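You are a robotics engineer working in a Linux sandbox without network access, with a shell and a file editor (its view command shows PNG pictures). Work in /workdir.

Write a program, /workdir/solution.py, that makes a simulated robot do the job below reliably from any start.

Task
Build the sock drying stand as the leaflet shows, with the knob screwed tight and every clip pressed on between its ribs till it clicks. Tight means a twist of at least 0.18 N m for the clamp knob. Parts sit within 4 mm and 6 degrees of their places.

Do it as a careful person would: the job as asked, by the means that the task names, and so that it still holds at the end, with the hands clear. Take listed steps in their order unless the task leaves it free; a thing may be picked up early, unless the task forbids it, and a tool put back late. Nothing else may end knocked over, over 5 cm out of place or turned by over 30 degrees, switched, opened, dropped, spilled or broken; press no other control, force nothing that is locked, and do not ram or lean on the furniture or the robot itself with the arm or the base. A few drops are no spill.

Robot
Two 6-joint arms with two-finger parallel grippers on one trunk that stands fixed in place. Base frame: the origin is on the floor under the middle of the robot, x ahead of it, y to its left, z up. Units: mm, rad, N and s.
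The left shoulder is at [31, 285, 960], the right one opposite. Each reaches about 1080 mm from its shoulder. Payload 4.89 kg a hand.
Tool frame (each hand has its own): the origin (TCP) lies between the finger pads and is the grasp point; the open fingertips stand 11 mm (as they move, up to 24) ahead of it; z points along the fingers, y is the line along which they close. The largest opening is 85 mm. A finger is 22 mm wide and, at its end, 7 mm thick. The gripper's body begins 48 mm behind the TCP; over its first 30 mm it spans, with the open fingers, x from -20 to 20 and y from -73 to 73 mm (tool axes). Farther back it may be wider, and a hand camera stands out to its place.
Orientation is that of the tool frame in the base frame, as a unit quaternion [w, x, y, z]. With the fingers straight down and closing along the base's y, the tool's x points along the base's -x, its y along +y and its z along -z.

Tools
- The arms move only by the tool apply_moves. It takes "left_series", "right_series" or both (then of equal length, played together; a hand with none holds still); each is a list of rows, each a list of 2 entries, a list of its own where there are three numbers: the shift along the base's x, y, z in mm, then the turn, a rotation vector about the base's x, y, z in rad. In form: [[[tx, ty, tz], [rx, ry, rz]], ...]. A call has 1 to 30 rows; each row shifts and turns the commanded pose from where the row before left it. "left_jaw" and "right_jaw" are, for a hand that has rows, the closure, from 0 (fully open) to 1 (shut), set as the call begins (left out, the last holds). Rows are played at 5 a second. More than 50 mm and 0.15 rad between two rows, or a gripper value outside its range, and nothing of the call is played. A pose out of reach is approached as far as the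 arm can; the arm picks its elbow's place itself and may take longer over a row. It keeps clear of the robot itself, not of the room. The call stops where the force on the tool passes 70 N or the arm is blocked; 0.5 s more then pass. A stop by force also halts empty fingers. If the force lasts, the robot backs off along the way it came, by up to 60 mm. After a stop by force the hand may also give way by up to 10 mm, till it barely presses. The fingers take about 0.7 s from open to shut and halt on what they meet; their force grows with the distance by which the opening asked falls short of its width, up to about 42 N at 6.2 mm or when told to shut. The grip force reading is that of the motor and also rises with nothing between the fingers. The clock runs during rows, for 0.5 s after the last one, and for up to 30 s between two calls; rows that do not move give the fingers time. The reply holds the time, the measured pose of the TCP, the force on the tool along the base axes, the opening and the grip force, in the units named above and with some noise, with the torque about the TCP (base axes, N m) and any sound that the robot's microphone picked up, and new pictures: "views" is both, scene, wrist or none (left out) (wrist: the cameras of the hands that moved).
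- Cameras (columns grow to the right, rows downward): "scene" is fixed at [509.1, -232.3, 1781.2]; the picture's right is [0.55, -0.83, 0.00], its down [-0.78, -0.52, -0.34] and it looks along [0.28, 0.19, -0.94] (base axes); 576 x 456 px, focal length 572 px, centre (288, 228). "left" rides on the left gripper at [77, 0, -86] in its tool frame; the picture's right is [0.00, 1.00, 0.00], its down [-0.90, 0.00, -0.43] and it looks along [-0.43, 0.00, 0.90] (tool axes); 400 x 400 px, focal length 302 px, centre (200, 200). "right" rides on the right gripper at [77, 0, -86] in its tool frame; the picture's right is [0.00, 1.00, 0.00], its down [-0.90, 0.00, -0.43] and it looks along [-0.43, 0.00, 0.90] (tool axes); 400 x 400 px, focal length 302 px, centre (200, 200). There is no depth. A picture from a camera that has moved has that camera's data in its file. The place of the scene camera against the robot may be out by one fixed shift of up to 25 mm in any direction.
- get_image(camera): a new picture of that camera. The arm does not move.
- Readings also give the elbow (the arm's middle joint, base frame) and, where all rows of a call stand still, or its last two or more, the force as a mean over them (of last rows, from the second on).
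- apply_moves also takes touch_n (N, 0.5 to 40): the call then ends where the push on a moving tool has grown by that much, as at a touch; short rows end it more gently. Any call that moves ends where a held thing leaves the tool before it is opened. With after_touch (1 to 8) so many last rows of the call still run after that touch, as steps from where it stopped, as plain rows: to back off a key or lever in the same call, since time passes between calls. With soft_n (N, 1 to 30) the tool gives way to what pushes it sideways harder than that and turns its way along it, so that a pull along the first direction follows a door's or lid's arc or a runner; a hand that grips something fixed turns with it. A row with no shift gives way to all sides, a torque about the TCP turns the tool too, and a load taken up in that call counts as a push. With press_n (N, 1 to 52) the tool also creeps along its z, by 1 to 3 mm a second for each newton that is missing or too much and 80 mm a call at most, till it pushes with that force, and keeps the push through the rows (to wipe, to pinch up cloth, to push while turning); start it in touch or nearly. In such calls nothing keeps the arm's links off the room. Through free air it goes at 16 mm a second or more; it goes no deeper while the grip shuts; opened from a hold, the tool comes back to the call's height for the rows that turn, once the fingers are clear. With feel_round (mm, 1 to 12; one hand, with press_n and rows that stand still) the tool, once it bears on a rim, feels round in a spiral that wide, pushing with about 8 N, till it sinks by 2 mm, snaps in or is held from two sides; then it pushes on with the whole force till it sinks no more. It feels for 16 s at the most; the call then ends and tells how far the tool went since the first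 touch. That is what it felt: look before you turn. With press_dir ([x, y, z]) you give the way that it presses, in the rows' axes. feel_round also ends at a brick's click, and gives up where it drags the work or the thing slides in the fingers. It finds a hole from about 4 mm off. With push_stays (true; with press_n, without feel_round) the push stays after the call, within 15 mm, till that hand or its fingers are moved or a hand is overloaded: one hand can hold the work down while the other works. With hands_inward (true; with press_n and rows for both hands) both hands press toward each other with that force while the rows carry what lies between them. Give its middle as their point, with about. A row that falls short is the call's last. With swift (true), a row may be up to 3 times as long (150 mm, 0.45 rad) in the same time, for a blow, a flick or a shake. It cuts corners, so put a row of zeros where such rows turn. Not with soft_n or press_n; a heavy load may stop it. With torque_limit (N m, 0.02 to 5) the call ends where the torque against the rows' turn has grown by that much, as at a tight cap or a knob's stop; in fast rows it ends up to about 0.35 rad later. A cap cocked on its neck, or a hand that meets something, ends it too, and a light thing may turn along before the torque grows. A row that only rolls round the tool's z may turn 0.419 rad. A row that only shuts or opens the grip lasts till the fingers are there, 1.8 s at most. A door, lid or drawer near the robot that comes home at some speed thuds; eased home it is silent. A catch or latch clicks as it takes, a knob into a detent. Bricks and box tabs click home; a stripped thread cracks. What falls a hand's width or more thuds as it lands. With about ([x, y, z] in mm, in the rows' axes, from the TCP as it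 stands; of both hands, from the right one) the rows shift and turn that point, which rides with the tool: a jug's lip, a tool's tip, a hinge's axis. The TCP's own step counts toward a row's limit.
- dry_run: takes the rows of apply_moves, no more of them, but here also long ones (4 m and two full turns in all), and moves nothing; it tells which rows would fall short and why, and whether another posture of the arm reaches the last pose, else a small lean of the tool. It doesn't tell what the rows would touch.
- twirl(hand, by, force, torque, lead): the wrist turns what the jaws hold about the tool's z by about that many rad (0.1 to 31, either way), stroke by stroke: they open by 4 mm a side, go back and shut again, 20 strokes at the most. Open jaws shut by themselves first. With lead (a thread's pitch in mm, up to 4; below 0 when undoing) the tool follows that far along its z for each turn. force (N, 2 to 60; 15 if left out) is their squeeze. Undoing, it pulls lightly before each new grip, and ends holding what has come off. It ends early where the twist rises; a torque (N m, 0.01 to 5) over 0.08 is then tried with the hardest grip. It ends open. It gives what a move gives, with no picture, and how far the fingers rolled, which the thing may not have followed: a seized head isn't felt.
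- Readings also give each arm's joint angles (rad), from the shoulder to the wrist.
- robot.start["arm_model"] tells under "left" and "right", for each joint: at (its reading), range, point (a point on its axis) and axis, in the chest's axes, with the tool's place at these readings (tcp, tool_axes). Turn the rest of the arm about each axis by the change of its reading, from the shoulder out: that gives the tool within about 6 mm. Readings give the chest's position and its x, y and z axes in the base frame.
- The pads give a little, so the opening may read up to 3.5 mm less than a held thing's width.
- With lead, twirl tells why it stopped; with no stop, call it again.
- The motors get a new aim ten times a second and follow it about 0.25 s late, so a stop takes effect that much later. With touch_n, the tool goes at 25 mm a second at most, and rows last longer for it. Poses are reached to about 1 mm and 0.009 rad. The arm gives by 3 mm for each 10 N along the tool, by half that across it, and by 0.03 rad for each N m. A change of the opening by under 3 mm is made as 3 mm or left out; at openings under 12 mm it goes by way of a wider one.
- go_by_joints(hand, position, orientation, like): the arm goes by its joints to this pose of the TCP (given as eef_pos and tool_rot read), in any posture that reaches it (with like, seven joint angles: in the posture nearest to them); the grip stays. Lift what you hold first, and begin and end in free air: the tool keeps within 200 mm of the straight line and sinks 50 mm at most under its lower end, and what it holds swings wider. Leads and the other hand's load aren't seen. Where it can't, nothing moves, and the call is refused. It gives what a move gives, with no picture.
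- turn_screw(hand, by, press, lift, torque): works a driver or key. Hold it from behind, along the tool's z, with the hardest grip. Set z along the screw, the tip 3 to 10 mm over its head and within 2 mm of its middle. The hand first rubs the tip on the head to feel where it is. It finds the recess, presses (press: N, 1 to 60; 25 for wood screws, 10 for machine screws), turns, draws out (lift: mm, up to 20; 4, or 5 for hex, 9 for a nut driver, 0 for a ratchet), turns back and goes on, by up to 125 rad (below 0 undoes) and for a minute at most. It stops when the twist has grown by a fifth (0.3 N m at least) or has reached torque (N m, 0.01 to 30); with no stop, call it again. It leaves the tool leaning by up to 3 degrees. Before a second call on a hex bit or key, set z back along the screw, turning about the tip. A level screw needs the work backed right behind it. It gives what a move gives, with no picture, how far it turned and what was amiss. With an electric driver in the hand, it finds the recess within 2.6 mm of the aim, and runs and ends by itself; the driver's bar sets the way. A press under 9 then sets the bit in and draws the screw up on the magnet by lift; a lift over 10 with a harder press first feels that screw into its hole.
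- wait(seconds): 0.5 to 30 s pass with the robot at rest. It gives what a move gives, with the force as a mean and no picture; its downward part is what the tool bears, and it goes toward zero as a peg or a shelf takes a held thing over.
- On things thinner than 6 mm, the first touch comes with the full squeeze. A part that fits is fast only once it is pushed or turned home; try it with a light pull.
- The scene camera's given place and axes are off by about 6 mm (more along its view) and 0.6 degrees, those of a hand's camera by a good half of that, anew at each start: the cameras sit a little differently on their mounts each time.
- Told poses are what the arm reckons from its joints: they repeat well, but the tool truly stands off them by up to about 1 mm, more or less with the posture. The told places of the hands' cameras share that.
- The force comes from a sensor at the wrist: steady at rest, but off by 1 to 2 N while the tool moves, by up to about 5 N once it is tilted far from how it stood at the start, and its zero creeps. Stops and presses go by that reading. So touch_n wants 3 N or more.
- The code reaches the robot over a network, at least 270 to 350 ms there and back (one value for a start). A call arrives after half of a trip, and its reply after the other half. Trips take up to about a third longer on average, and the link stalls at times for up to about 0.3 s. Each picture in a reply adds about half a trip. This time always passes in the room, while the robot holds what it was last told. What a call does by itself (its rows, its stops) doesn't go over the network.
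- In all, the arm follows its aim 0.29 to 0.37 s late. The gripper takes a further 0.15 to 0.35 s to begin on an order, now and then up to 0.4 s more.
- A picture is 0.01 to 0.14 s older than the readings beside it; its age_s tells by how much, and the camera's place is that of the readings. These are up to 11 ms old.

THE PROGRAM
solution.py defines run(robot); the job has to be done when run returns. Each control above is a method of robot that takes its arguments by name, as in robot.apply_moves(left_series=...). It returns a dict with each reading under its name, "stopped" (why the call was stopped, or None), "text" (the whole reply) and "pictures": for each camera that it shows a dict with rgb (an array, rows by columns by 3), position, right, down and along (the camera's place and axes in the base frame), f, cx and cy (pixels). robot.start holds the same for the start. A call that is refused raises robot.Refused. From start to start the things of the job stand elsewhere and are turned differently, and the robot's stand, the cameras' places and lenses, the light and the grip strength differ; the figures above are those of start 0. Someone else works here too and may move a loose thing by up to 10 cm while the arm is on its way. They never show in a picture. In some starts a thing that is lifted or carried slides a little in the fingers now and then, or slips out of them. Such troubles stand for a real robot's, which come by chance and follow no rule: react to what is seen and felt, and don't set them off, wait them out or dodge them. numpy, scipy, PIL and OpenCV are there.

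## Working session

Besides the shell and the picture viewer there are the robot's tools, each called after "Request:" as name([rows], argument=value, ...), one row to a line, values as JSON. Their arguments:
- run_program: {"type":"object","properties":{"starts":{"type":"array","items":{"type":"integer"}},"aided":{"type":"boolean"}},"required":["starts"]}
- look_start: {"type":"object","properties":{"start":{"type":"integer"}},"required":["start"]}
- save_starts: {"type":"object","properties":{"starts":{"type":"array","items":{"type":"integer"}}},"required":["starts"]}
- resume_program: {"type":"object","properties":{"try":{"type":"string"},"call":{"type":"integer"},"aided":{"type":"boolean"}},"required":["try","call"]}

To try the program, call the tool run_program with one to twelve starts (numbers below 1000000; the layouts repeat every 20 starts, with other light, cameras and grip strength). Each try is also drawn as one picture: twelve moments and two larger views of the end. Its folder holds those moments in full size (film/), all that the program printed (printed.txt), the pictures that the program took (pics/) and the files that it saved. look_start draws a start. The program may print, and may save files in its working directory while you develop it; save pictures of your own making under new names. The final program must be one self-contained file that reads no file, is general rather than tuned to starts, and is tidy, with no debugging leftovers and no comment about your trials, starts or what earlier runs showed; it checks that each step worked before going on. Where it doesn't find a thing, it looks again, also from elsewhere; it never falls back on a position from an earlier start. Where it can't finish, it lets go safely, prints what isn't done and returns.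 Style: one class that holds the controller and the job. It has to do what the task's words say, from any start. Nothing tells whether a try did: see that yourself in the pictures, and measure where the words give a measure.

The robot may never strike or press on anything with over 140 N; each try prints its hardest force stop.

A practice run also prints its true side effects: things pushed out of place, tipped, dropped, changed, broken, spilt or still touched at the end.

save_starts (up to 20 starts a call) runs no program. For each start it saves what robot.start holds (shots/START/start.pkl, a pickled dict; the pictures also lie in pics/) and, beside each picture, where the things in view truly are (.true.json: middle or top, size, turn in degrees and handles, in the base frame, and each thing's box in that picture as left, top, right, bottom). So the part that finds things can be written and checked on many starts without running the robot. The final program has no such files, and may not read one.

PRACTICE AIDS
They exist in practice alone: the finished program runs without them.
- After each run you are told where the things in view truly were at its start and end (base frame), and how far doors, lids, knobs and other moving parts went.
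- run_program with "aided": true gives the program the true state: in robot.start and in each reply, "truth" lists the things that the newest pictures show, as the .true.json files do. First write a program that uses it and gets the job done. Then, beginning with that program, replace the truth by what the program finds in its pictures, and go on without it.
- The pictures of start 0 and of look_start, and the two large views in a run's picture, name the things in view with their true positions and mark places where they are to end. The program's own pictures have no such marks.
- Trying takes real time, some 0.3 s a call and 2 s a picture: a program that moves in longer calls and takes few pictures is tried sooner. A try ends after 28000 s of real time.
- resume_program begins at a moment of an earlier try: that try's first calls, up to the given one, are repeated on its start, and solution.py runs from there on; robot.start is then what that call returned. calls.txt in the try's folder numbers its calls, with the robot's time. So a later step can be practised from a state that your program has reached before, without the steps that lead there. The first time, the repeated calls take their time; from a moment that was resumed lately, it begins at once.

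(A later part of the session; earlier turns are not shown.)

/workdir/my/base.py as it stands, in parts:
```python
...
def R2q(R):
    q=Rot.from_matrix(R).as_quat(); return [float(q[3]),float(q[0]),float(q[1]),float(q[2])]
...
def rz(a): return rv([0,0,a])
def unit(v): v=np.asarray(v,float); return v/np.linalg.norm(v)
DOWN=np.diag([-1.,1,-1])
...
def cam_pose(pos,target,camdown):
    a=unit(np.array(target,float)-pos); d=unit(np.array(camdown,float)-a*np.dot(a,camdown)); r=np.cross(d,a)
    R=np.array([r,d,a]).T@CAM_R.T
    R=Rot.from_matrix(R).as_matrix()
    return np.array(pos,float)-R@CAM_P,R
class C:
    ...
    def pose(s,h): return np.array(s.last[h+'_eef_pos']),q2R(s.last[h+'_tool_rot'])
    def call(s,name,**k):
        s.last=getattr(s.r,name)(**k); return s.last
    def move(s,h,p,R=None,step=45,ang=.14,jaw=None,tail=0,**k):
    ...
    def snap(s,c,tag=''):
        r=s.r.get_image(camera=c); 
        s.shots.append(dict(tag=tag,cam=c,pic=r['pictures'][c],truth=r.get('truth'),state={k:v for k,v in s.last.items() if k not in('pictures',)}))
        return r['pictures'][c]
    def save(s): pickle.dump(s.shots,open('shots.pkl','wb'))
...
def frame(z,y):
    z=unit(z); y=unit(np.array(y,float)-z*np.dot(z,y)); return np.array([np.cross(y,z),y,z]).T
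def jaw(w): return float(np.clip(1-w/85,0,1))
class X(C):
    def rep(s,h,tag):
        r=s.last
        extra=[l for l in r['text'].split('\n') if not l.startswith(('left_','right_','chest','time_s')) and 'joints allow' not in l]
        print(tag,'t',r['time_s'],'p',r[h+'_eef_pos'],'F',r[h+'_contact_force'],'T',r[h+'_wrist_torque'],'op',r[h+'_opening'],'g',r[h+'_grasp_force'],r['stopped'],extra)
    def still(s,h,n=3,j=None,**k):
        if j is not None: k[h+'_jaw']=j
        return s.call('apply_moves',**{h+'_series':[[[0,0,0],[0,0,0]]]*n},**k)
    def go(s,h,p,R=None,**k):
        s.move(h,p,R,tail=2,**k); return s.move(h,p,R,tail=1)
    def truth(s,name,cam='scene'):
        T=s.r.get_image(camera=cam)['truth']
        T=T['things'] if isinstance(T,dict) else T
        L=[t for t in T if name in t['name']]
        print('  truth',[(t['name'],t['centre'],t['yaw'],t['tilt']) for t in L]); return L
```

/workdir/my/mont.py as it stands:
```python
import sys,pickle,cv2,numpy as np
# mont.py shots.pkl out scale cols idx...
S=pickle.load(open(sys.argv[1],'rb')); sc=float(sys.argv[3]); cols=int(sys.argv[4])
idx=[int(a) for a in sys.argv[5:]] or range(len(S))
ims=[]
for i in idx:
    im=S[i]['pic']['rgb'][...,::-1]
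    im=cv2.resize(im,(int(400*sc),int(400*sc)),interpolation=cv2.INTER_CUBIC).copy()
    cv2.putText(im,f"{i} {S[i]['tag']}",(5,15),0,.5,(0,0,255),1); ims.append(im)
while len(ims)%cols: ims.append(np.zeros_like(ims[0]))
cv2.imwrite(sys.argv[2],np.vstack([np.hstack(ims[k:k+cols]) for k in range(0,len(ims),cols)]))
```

View /workdir/my/a.png

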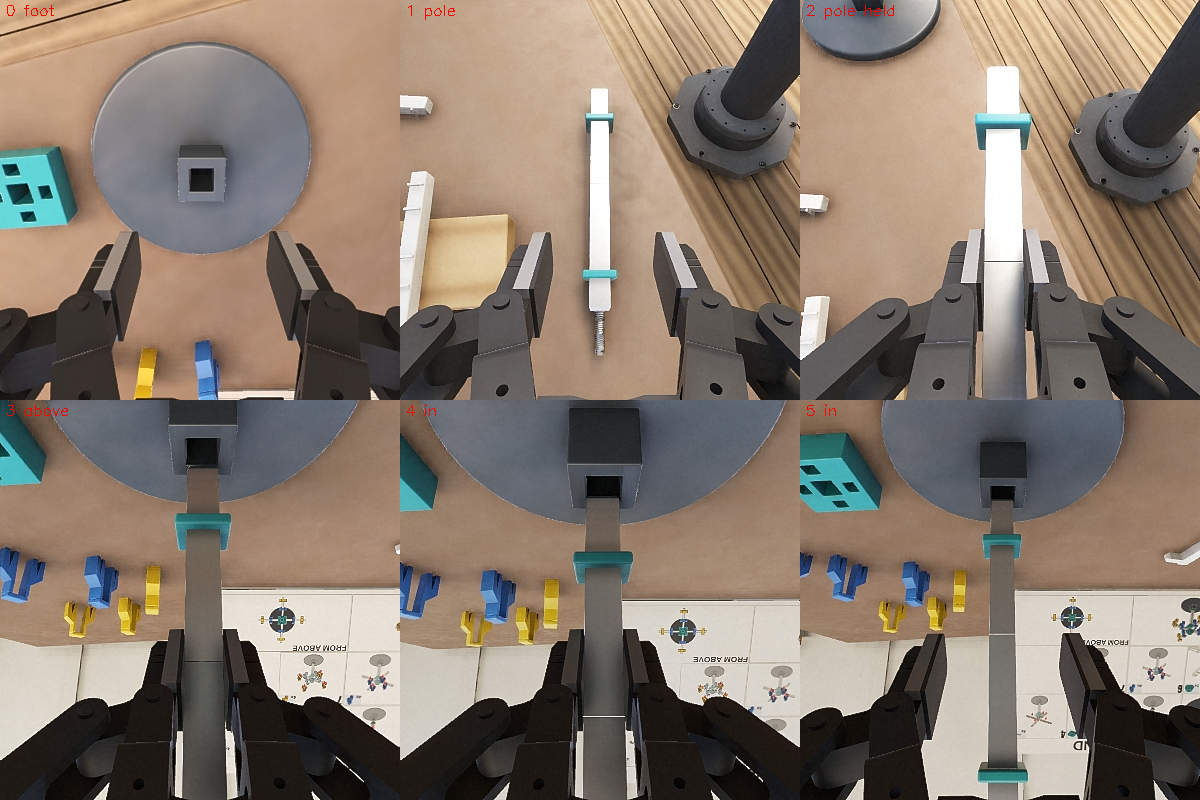

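View /workdir/runs/004_start18/film.png

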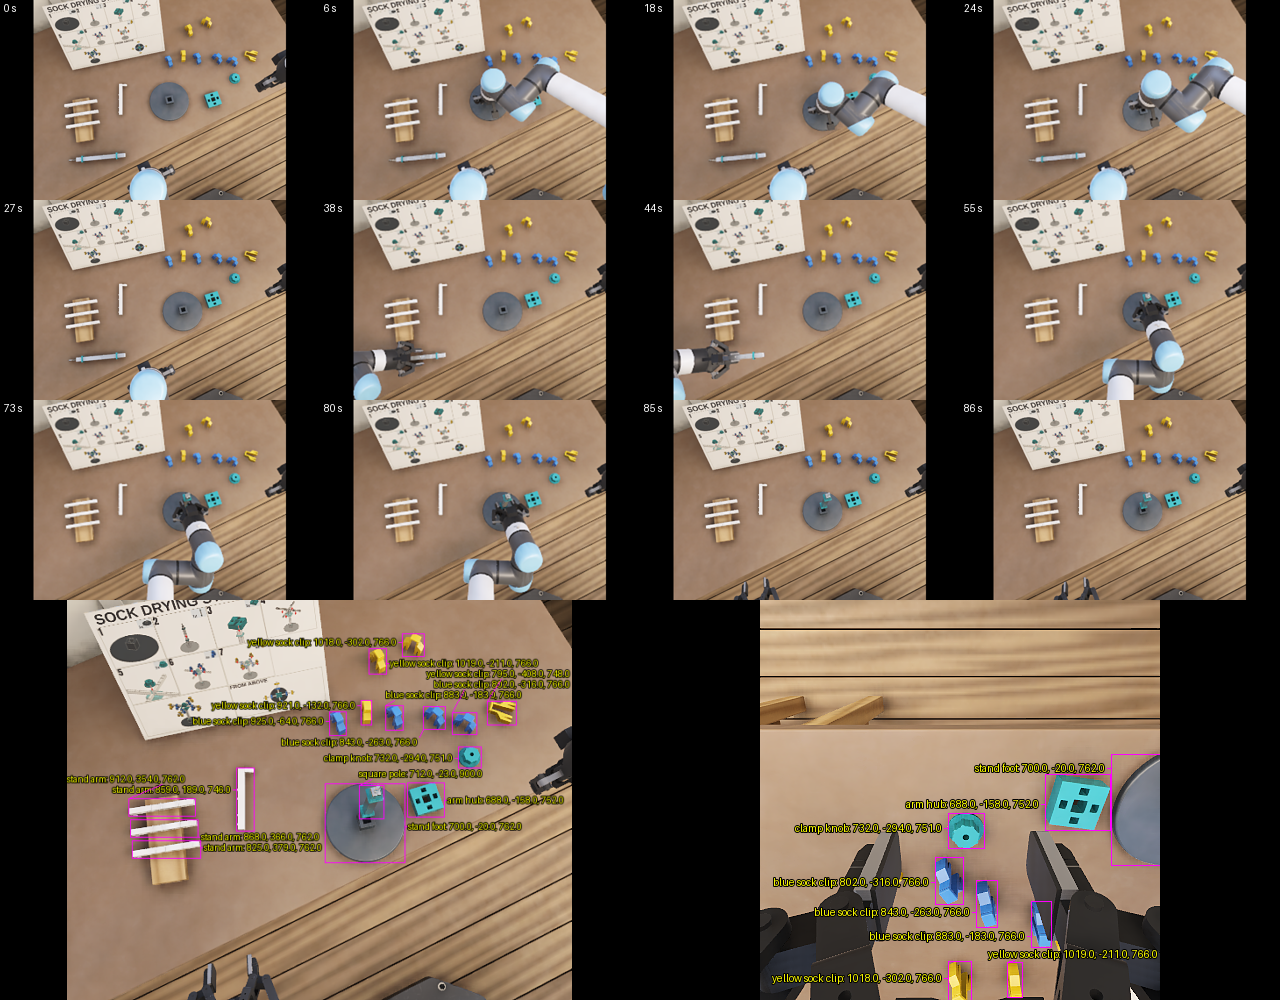

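```bash
cd /workdir
cat > my/e2.py <<'E'
def run(robot):
    c=X(robot); D=np.radians; ez=np.array([0,0,1.])
    h='right'
    R=rz(D(-104+90))@DOWN
    c.move(h,[764,12,900],R,jaw=jaw(55)); c.go(h,[764,12,782],R)
    c.still(h,6,1)
    R=rz(D(-13))@DOWN
    c.move(h,[720,0,782],R,step=3,tail=0); c.rep(h,'moving')
    c.go(h,[700,-20,782],R,step=10); c.rep(h,'moved')
    c.still(h,4,jaw(55))
    p,_=c.pose(h); c.move(h,p+[0,0,110])
    c.move(h,[600,-300,1000],DOWN)
    ft=c.truth('foot')[0]
    h='left'
    a=D(70); u=np.array([np.cos(a),np.sin(a),0]); w=np.cross([0,0,1],u)
    P=np.array([678,381,753.]); g=P+u*(-10)+ez*14
    z=unit(-ez-u); R=frame(z,w)
    if R[2,0]<0: R=frame(z,-w)
    c.move(h,g-z*120+[0,0,40],R,jaw=jaw(45)); c.go(h,g-z*30,R); c.go(h,g,R); c.rep(h,'at pole')
    c.still(h,6,1); c.rep(h,'grip')
    g,R=c.pose(h)
    c.move(h,g+[0,0,170],R,tail=4); c.rep(h,'lift'); c.snap(h,'pole held')
    O=np.array([w,np.cross(u,w),u]).T
    Rg=O.T@R; pg=O.T@(g-(P-u*115.5)); pg[0]=0
    best=None
    for k in range(4):
        O2=rz(D(ft['yaw']+90*k)); R2=O2@Rg
        sc=R2[:,2]@unit([.7,-.7,0])
        if best is None or sc>best[0]: best=(sc,O2,R2)
    _,O2,R2=best
    F=np.array(ft['centre']); F[2]=784
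    r=robot.go_by_joints(hand=h,position=[650,200,980],orientation=R2q(R2)); c.last=r
    def insert(h,p,R,depth,tag,feel=True):
        c.move(h,p+[0,0,30],R); c.go(h,p+[0,0,4],R); c.rep(h,tag+' above'); c.snap(h,tag+' above')
        c.move(h,p-[0,0,depth+4],R,step=3,touch_n=5); c.last['stopped']=bool(c.last['stopped']); c.last['text']=''; c.rep(h,'touch'); print(c.pose(h)[0]-p)
        if c.pose(h)[0][2]>p[2]-depth/2 and feel:
            c.still(h,5,press_n=12,press_dir=[0,0,-1],feel_round=3); c.rep(h,'feel'); print(c.pose(h)[0]-p)
        c.still(h,5,press_n=12,press_dir=[0,0,-1]); c.rep(h,'press'); print(c.pose(h)[0]-p)
        c.snap(h,tag+' in')
    insert(h,F+O2@pg,R2,32,'pole')
    c.still(h,4,jaw(50))
    p,R=c.pose(h); c.move(h,p-R[:,2]*80); c.snap(h,'in'); c.move(h,[600,330,1050],DOWN)
    pl=c.truth('pole')[0]
    # hub
    h='right'
    R=rz(D(-8+90))@DOWN; H=np.array([688,-158,764.])
    c.move(h,H+[0,0,130],R,jaw=0); c.go(h,H+[0,0,4],R); c.still(h,6,1); c.rep(h,'hub')
    g,R=c.pose(h); off=g-H
    c.move(h,H+[0,0,280],R,tail=3); c.rep(h,'hub up'); c.snap(h,'hub held')
    T=np.array(pl['centre']); top=T[2]+115.5; print('top',top)
    R=rz(D(ft['yaw']+180))@DOWN
    c.move(h,[T[0],T[1],top+24+off[2]+25],R)
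    insert(h,np.array([T[0],T[1],top-30+24+off[2]]),R,23,'hub')
    c.still(h,4,0); p,R=c.pose(h); c.move(h,p+[0,0,70]); c.snap(h,'hub on'); c.move(h,[600,-300,1050],DOWN)
    hb=c.truth('hub')[0]; H=np.array(hb['centre'])+[0,0,12]
    # arms
    h='left'
    for A,k in (([825,379],2),([868,366],3),([912,354],1)):
        a=D(-106); u=np.array([np.cos(a),np.sin(a),0]); w=np.cross(ez,u)
        A=np.array(A+[764.]); peg=A-u*62
        g=A-u*32+ez*(24+1.5)
        R=frame(-ez,w)
        if R[:,0]@u>0: R=frame(-ez,-w)
        c.move(h,g+[0,0,200],None,jaw=jaw(30))
        r=robot.go_by_joints(hand=h,position=list(g+[0,0,120]),orientation=R2q(R)); c.last=r
        c.go(h,g+[0,0,30],R); c.go(h,g,R); c.still(h,6,1); c.rep(h,'arm'); g,R=c.pose(h)
        c.move(h,g+[0,0,260],R,tail=3); c.rep(h,'arm up'); c.snap(h,'arm held')
        O=rz(a); pg=O.T@(g-peg); Rg=O.T@R; pg[1]=0
        O2=rz(D(ft['yaw']+90*k))
        r=robot.go_by_joints(hand=h,position=[680,200,1060],orientation=R2q(O2@Rg)); c.last=r
        insert(h,H+O2@[20,0,20]+O2@pg,O2@Rg,20,'arm')
        c.still(h,4,jaw(30)); p,R=c.pose(h); c.move(h,p+[0,0,60]); c.snap(h,'arm on'); c.move(h,[700,300,1050])
    c.truth('arm')
    c.save()
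E
cat my/base.py my/e2.py > solution.py
```

```text
(no output)
```

Request:
run_program(starts=[18], aided=true)

```text
start 18: the program ran to its end; ended at 247 s after 119 calls; force stops 0; side effects: none; picture: runs/005_start18/film.png
truly, at the start (base frame, mm): stand foot middle [764.0, 12.0, 762.0], turned -104.0 degrees; square pole middle [678.0, 381.0, 753.0], turned 70.0 degrees; arm hub middle [688.0, -158.0, 752.0], turned -8.0 degrees; stand arm middle [859.0, 189.0, 746.0], turned 156.0 degrees; stand arm middle [825.0, 379.0, 762.0], turned -106.0 degrees; stand arm middle [868.0, 366.0, 762.0], turned -106.0 degrees; stand arm middle [912.0, 354.0, 762.0], turned -106.0 degrees; clamp knob middle [732.0, -294.0, 751.0], turned 104.0 degrees; blue sock clip middle [925.0, -64.0, 766.0], turned -88.0 degrees; blue sock clip middle [883.0, -183.0, 766.0], turned -87.0 degrees; blue sock clip middle [843.0, -263.0, 766.0], turned -71.0 degrees; blue sock clip middle [802.0, -316.0, 766.0], turned -59.0 degrees; yellow sock clip middle [921.0, -132.0, 766.0], turned -111.0 degrees; yellow sock clip middle [1019.0, -211.0, 766.0], turned -87.0 degrees; yellow sock clip middle [1018.0, -302.0, 766.0], turned -55.0 degrees; yellow sock clip middle [795.0, -408.0, 748.0], turned -124.0 degrees
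truly, at the end (base frame, mm): stand foot middle [701.0, -22.0, 762.0], turned -103.0 degrees; square pole middle [703.0, -20.0, 868.0], turned 167.0 degrees; arm hub middle [705.0, -19.0, 943.0], turned -13.0 degrees; stand arm middle [859.0, 189.0, 746.0], turned 156.0 degrees; stand arm middle [724.0, 61.0, 947.0], turned 77.0 degrees; stand arm middle [623.0, 185.0, 746.0], turned -115.0 degrees; stand arm middle [785.0, -38.0, 947.0], turned -13.0 degrees; clamp knob middle [732.0, -294.0, 751.0], turned 104.0 degrees; blue sock clip middle [925.0, -64.0, 766.0], turned -88.0 degrees; blue sock clip middle [883.0, -183.0, 766.0], turned -87.0 degrees; blue sock clip middle [843.0, -263.0, 766.0], turned -71.0 degrees; blue sock clip middle [802.0, -316.0, 766.0], turned -59.0 degrees; yellow sock clip middle [921.0, -132.0, 766.0], turned -111.0 degrees; yellow sock clip middle [1019.0, -211.0, 766.0], turned -87.0 degrees; yellow sock clip middle [1018.0, -302.0, 766.0], turned -55.0 degrees; yellow sock clip middle [795.0, -408.0, 748.0], turned -124.0 degrees
14, -0.04, -0.04] op 12.2 g 24.7 None []
arm above t 168.0 p [675.4, 165.4, 1052.1] F [-0.1, -0.3, -0.6] T [0.06, -0.01, 0.0] op 12.2 g 24.9 None ['left hand out of reach, approached as far as the arm can: row 1 (row 1: joint 6 at its end (1 is at the shoulder); short by 30.0 mm and 0.017 rad)']
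touch t 175.0 p [671.6, 132.3, 1033.7] F [0.1, -0.6, 0.1] T [0.11, 0.03, -0.01] op 12.2 g 24.6 False ['']
[ 19.54099656 143.00108065  34.2       ]
feel t 188.0 p [671.6, 132.3, 1033.7] F [0.0, -0.7, -0.2] T [0.11, 0.01, 0.0] op 12.2 g 25.0 None ['left hand out of reach, approached as far as the arm can: row 1, 2, 3, 4, 5 (row 1: joint 6 at its end (1 is at the shoulder); short by 0.0 mm and 0.0 rad)']
[ 19.54099656 143.00108065  34.2       ]
press t 189.2 p [671.6, 132.3, 1033.7] F [0.3, -0.5, 0.0] T [0.09, 0.05, 0.0] op 12.2 g 24.8 None ['left hand out of reach, approached as far as the arm can: row 1 (row 1: joint 6 at its end (1 is at the shoulder); short by 0.0 mm and 0.0 rad)']
[ 19.54099656 143.00108065  34.2       ]
arm t 213.4 p [921.2, 384.7, 789.3] F [-0.3, -0.3, 0.3] T [0.02, -0.04, -0.02] op 12.2 g 25.1 None []
arm up t 216.4 p [918.9, 385.2, 1048.7] F [0.1, -0.6, -0.3] T [0.1, 0.02, -0.01] op 12.2 g 24.8 None []
arm above t 225.3 p [750.2, -33.0, 1003.5] F [-0.3, -0.8, -0.1] T [0.1, -0.02, -0.02] op 12.2 g 24.5 None []
stopped stopped in row 5 (left hand): the force on the tool changed by as much as was asked; the commanded pose now lies on the row's line, as far along as the tool got
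touch t 227.6 p [750.2, -33.3, 999.4] F [-0.2, -0.2, 1.4] T [0.02, -0.02, 0.0] op 12.2 g 24.3 True ['']
[ 0.5269002  -0.06292949  0.1       ]
feel t 236.3 p [749.0, -33.6, 977.5] F [0.4, -0.5, 1.8] T [0.08, 0.01, -0.02] op 12.2 g 25.4 stopped in row 5 (left hand): it sank and bears again, or is held from two sides; the commanded pose is now the measured one ['the left tool went since the first touch: [-0.9, 0.0, -21.9]', 'stopped in row 5 (left hand): it sank and bears again, or is held from two sides; the commanded pose is now the measured one']
[ -0.6730998   -0.36292949 -21.8       ]
press t 238.3 p [749.9, -33.6, 976.9] F [0.9, -0.5, 10.8] T [0.11, 0.17, -0.02] op 12.2 g 24.7 None []
[  0.2269002   -0.36292949 -22.4       ]
  truth [('arm hub', [705.0, -19.0, 943.0], -13.0, 4), ('stand arm', [859.0, 189.0, 746.0], 156.0, 90), ('stand arm', [724.0, 61.0, 947.0], 77.0, 6), ('stand arm', [623.0, 185.0, 746.0], -115.0, 90), ('stand arm', [785.0, -38.0, 947.0], -13.0, 6)]
```

```bash
cd /workdir; d=$(ls -d runs/* | tail -1); grep -v '^stopped' $d/printed.txt | cut -c1-170; python3 my/mont.py $d/shots.pkl my/a.png .8 5
```

```text
moving t 13.2 p [721.5, -0.5, 780.8] F [6.7, 1.7, -0.2] T [0.17, -0.09, -0.03] op 32.0 g 25.0 None []
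moved t 16.6 p [698.4, -20.5, 780.0] F [-2.0, 2.0, -6.3] T [0.08, -0.07, 0.03] op 32.0 g 24.8 None []
  truth [('stand foot', [701.0, -22.0, 762.0], -103.0, 0)]
at pole t 33.4 p [675.0, 371.5, 766.6] F [0.1, 1.3, 0.3] T [-0.15, 0.0, 0.02] op 45.1 g 0.0 None []
grip t 36.2 p [675.0, 371.5, 766.6] F [-0.1, 0.9, 0.4] T [-0.08, -0.02, 0.03] op 16.0 g 25.0 None []
lift t 38.8 p [675.0, 371.6, 936.5] F [-0.3, 0.8, -1.6] T [-0.18, -0.03, 0.02] op 16.0 g 24.5 None []
pole above t 47.7 p [687.6, -18.9, 893.5] F [0.4, -1.5, -1.3] T [0.18, 0.0, 0.13] op 16.0 g 25.2 None []
touch t 52.0 p [687.7, -18.9, 857.7] F [0.7, -1.7, 0.3] T [0.19, -0.04, 0.16] op 16.0 g 24.6 True ['']
[ -0.04856712   0.04066566 -31.84685967]
press t 54.0 p [687.6, -18.9, 857.5] F [0.1, -0.8, 10.9] T [0.18, -0.09, 0.14] op 16.0 g 24.5 None []
[ -0.14856712   0.04066566 -32.04685967]
  truth [('square pole', [701.0, -22.0, 868.0], 167.0, 0)]
hub t 73.1 p [688.5, -157.9, 768.1] F [0.5, -0.1, 0.2] T [0.02, 0.04, -0.01] op 57.9 g 24.5 None []
hub up t 76.1 p [687.8, -158.0, 1043.3] F [0.6, 0.0, -1.2] T [0.0, 0.06, -0.01] op 57.9 g 24.4 None []
top 983.5
hub above t 82.6 p [700.8, -21.6, 985.7] F [0.3, -0.1, -0.4] T [0.01, 0.03, 0.0] op 57.9 g 24.5 None []
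touch t 86.4 p [700.9, -21.4, 958.1] F [0.6, -0.1, 0.9] T [0.03, 0.07, 0.0] op 57.9 g 25.2 True ['']
[ -0.1   0.6 -23.5]
press t 88.5 p [701.1, -21.4, 958.1] F [-0.3, -1.1, 12.0] T [0.0, 0.25, 0.01] op 57.9 g 24.7 None []
[  0.1   0.6 -23.5]
  truth [('arm hub', [701.0, -22.0, 942.0], -13.0, 0)]
arm t 112.2 p [833.4, 409.9, 790.1] F [-0.1, -0.6, -0.7] T [0.12, 0.0, -0.01] op 12.2 g 24.4 None []
arm up t 115.0 p [833.4, 409.6, 1049.7] F [0.5, -0.4, -1.4] T [0.07, 0.06, -0.01] op 12.2 g 24.8 None []
arm above t 125.3 p [712.3, 26.9, 1003.9] F [-0.1, -0.7, -0.4] T [0.09, -0.01, -0.02] op 12.2 g 24.8 None []
touch t 129.0 p [712.3, 26.9, 979.9] F [0.1, -0.2, 0.2] T [0.03, 0.02, 0.01] op 12.2 g 24.6 True ['']
[  0.05657293   0.1993669  -20.2       ]
press t 131.0 p [712.9, 27.1, 978.4] F [0.1, 1.7, 10.8] T [-0.13, 0.1, -0.01] op 12.2 g 24.8 None []
[  0.65657293   0.3993669  -21.7       ]
arm t 154.2 p [876.9, 396.5, 789.5] F [-0.2, -0.6, 0.0] T [0.1, -0.02, 0.0] op 12.2 g 25.0 None []
arm up t 157.1 p [876.5, 397.3, 1049.5] F [-0.3, -0.8, -0.7] T [0.14, -0.04, -0.04] op 12.2 g 24.7 None []
arm above t 168.0 p [675.4, 165.4, 1052.1] F [-0.1, -0.3, -0.6] T [0.06, -0.01, 0.0] op 12.2 g 24.9 None ['left hand out of reach, approached as far as the arm can: row 1
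touch t 175.0 p [671.6, 132.3, 1033.7] F [0.1, -0.6, 0.1] T [0.11, 0.03, -0.01] op 12.2 g 24.6 False ['']
[ 19.54099656 143.00108065  34.2       ]
feel t 188.0 p [671.6, 132.3, 1033.7] F [0.0, -0.7, -0.2] T [0.11, 0.01, 0.0] op 12.2 g 25.0 None ['left hand out of reach, approached as far as the arm can: row 1, 2, 3,
[ 19.54099656 143.00108065  34.2       ]
press t 189.2 p [671.6, 132.3, 1033.7] F [0.3, -0.5, 0.0] T [0.09, 0.05, 0.0] op 12.2 g 24.8 None ['left hand out of reach, approached as far as the arm can: row 1 (row 1
[ 19.54099656 143.00108065  34.2       ]
arm t 213.4 p [921.2, 384.7, 789.3] F [-0.3, -0.3, 0.3] T [0.02, -0.04, -0.02] op 12.2 g 25.1 None []
arm up t 216.4 p [918.9, 385.2, 1048.7] F [0.1, -0.6, -0.3] T [0.1, 0.02, -0.01] op 12.2 g 24.8 None []
arm above t 225.3 p [750.2, -33.0, 1003.5] F [-0.3, -0.8, -0.1] T [0.1, -0.02, -0.02] op 12.2 g 24.5 None []
touch t 227.6 p [750.2, -33.3, 999.4] F [-0.2, -0.2, 1.4] T [0.02, -0.02, 0.0] op 12.2 g 24.3 True ['']
[ 0.5269002  -0.06292949  0.1       ]
feel t 236.3 p [749.0, -33.6, 977.5] F [0.4, -0.5, 1.8] T [0.08, 0.01, -0.02] op 12.2 g 25.4 stopped in row 5 (left hand): it sank and bears again, or is held from two si
[ -0.6730998   -0.36292949 -21.8       ]
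press t 238.3 p [749.9, -33.6, 976.9] F [0.9, -0.5, 10.8] T [0.11, 0.17, -0.02] op 12.2 g 24.7 None []
[  0.2269002   -0.36292949 -22.4       ]
  truth [('arm hub', [705.0, -19.0, 943.0], -13.0, 4), ('stand arm', [859.0, 189.0, 746.0], 156.0, 90), ('stand arm', [724.0, 61.0, 947.0], 77.0, 6), ('stand arm', [623.0
```

View /workdir/my/a.png

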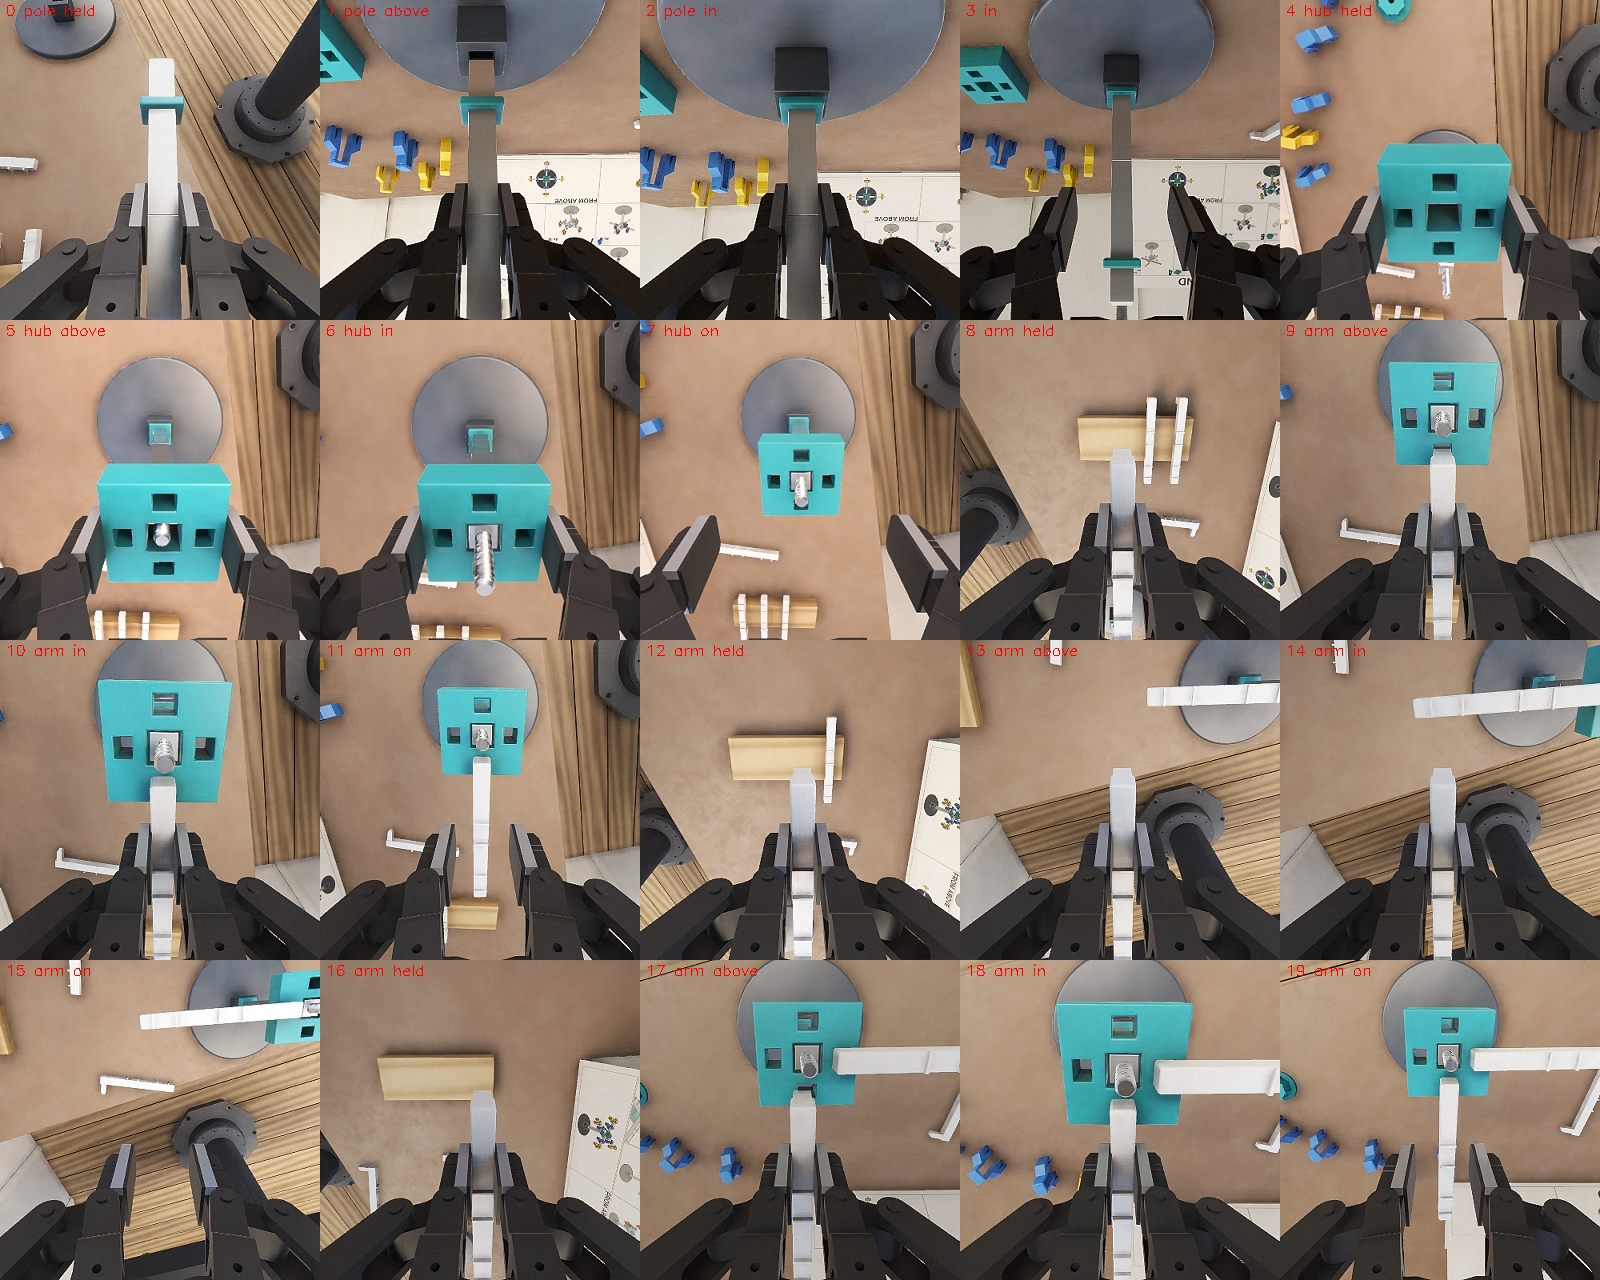

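```bash
cd /workdir
cat > my/e3.py <<'E'
import time
def run(robot):
    c=X(robot); t0=time.time(); print('begin',t0)
    def both(pl,Rl,pr,Rr,**k):
        S={}
        for h,p,R in (('left',pl,Rl),('right',pr,Rr)):
            p0,R0=c.pose(h); S[h]=(np.array(p)-p0,Rot.from_matrix(R@R0.T).as_rotvec())
        n=int(np.ceil(max(max(np.linalg.norm(d)/45,np.linalg.norm(w)/.14) for d,w in S.values())))
        t=time.time(); ts=c.last['time_s']
        r=c.call('apply_moves',**{h+'_series':[[list(d/n),list(w/n)]]*n for h,(d,w) in S.items()},**k)
        print('move',n,round(r['time_s']-ts,1),round(time.time()-t,1),r['left_eef_pos'],np.round(pl,1),r['right_eef_pos'],np.round(pr,1))
        for cam,pic in r['pictures'].items(): c.shots.append(dict(tag='',cam=cam,pic=pic,state={k:v for k,v in r.items() if k!='pictures'}))
    l=cam_pose(np.array([720,480,1140.]),[800,480,740],[1,0,0]); r=cam_pose(np.array([720,-100,1140.]),[800,-100,740],[1,0,0])
    both(*l,*r,views='wrist')
    l=cam_pose(np.array([720,180,1140.]),[800,180,740],[1,0,0]); r=cam_pose(np.array([720,-380,1140.]),[800,-380,740],[1,0,0])
    both(*l,*r,views='wrist')
    both([420,450,1000],DOWN,[420,-450,1000],DOWN,left_jaw=1,right_jaw=1)
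    t=time.time(); c.snap('scene'); print('scene',time.time()-t)
    t=time.time(); c.snap('left'); print('left',time.time()-t)
    t=time.time(); c.snap('right'); print('right',time.time()-t)
    t=time.time(); robot.wait(seconds=3); print('wait3',time.time()-t)
    t=time.time(); a=np.random.rand(300,300); n=0
    while time.time()-t<.5: np.sin(a); n+=1
    import os; print('cpu',n,os.cpu_count())
    print('end',time.time()-t0); c.save()
E
cat my/base.py my/e3.py > solution.py;  python3 -c "
import time,numpy as np
t=time.time(); a=np.random.rand(300,300); n=0
while time.time()-t<.5: np.sin(a); n+=1
print(n)"
```

```text
420
```

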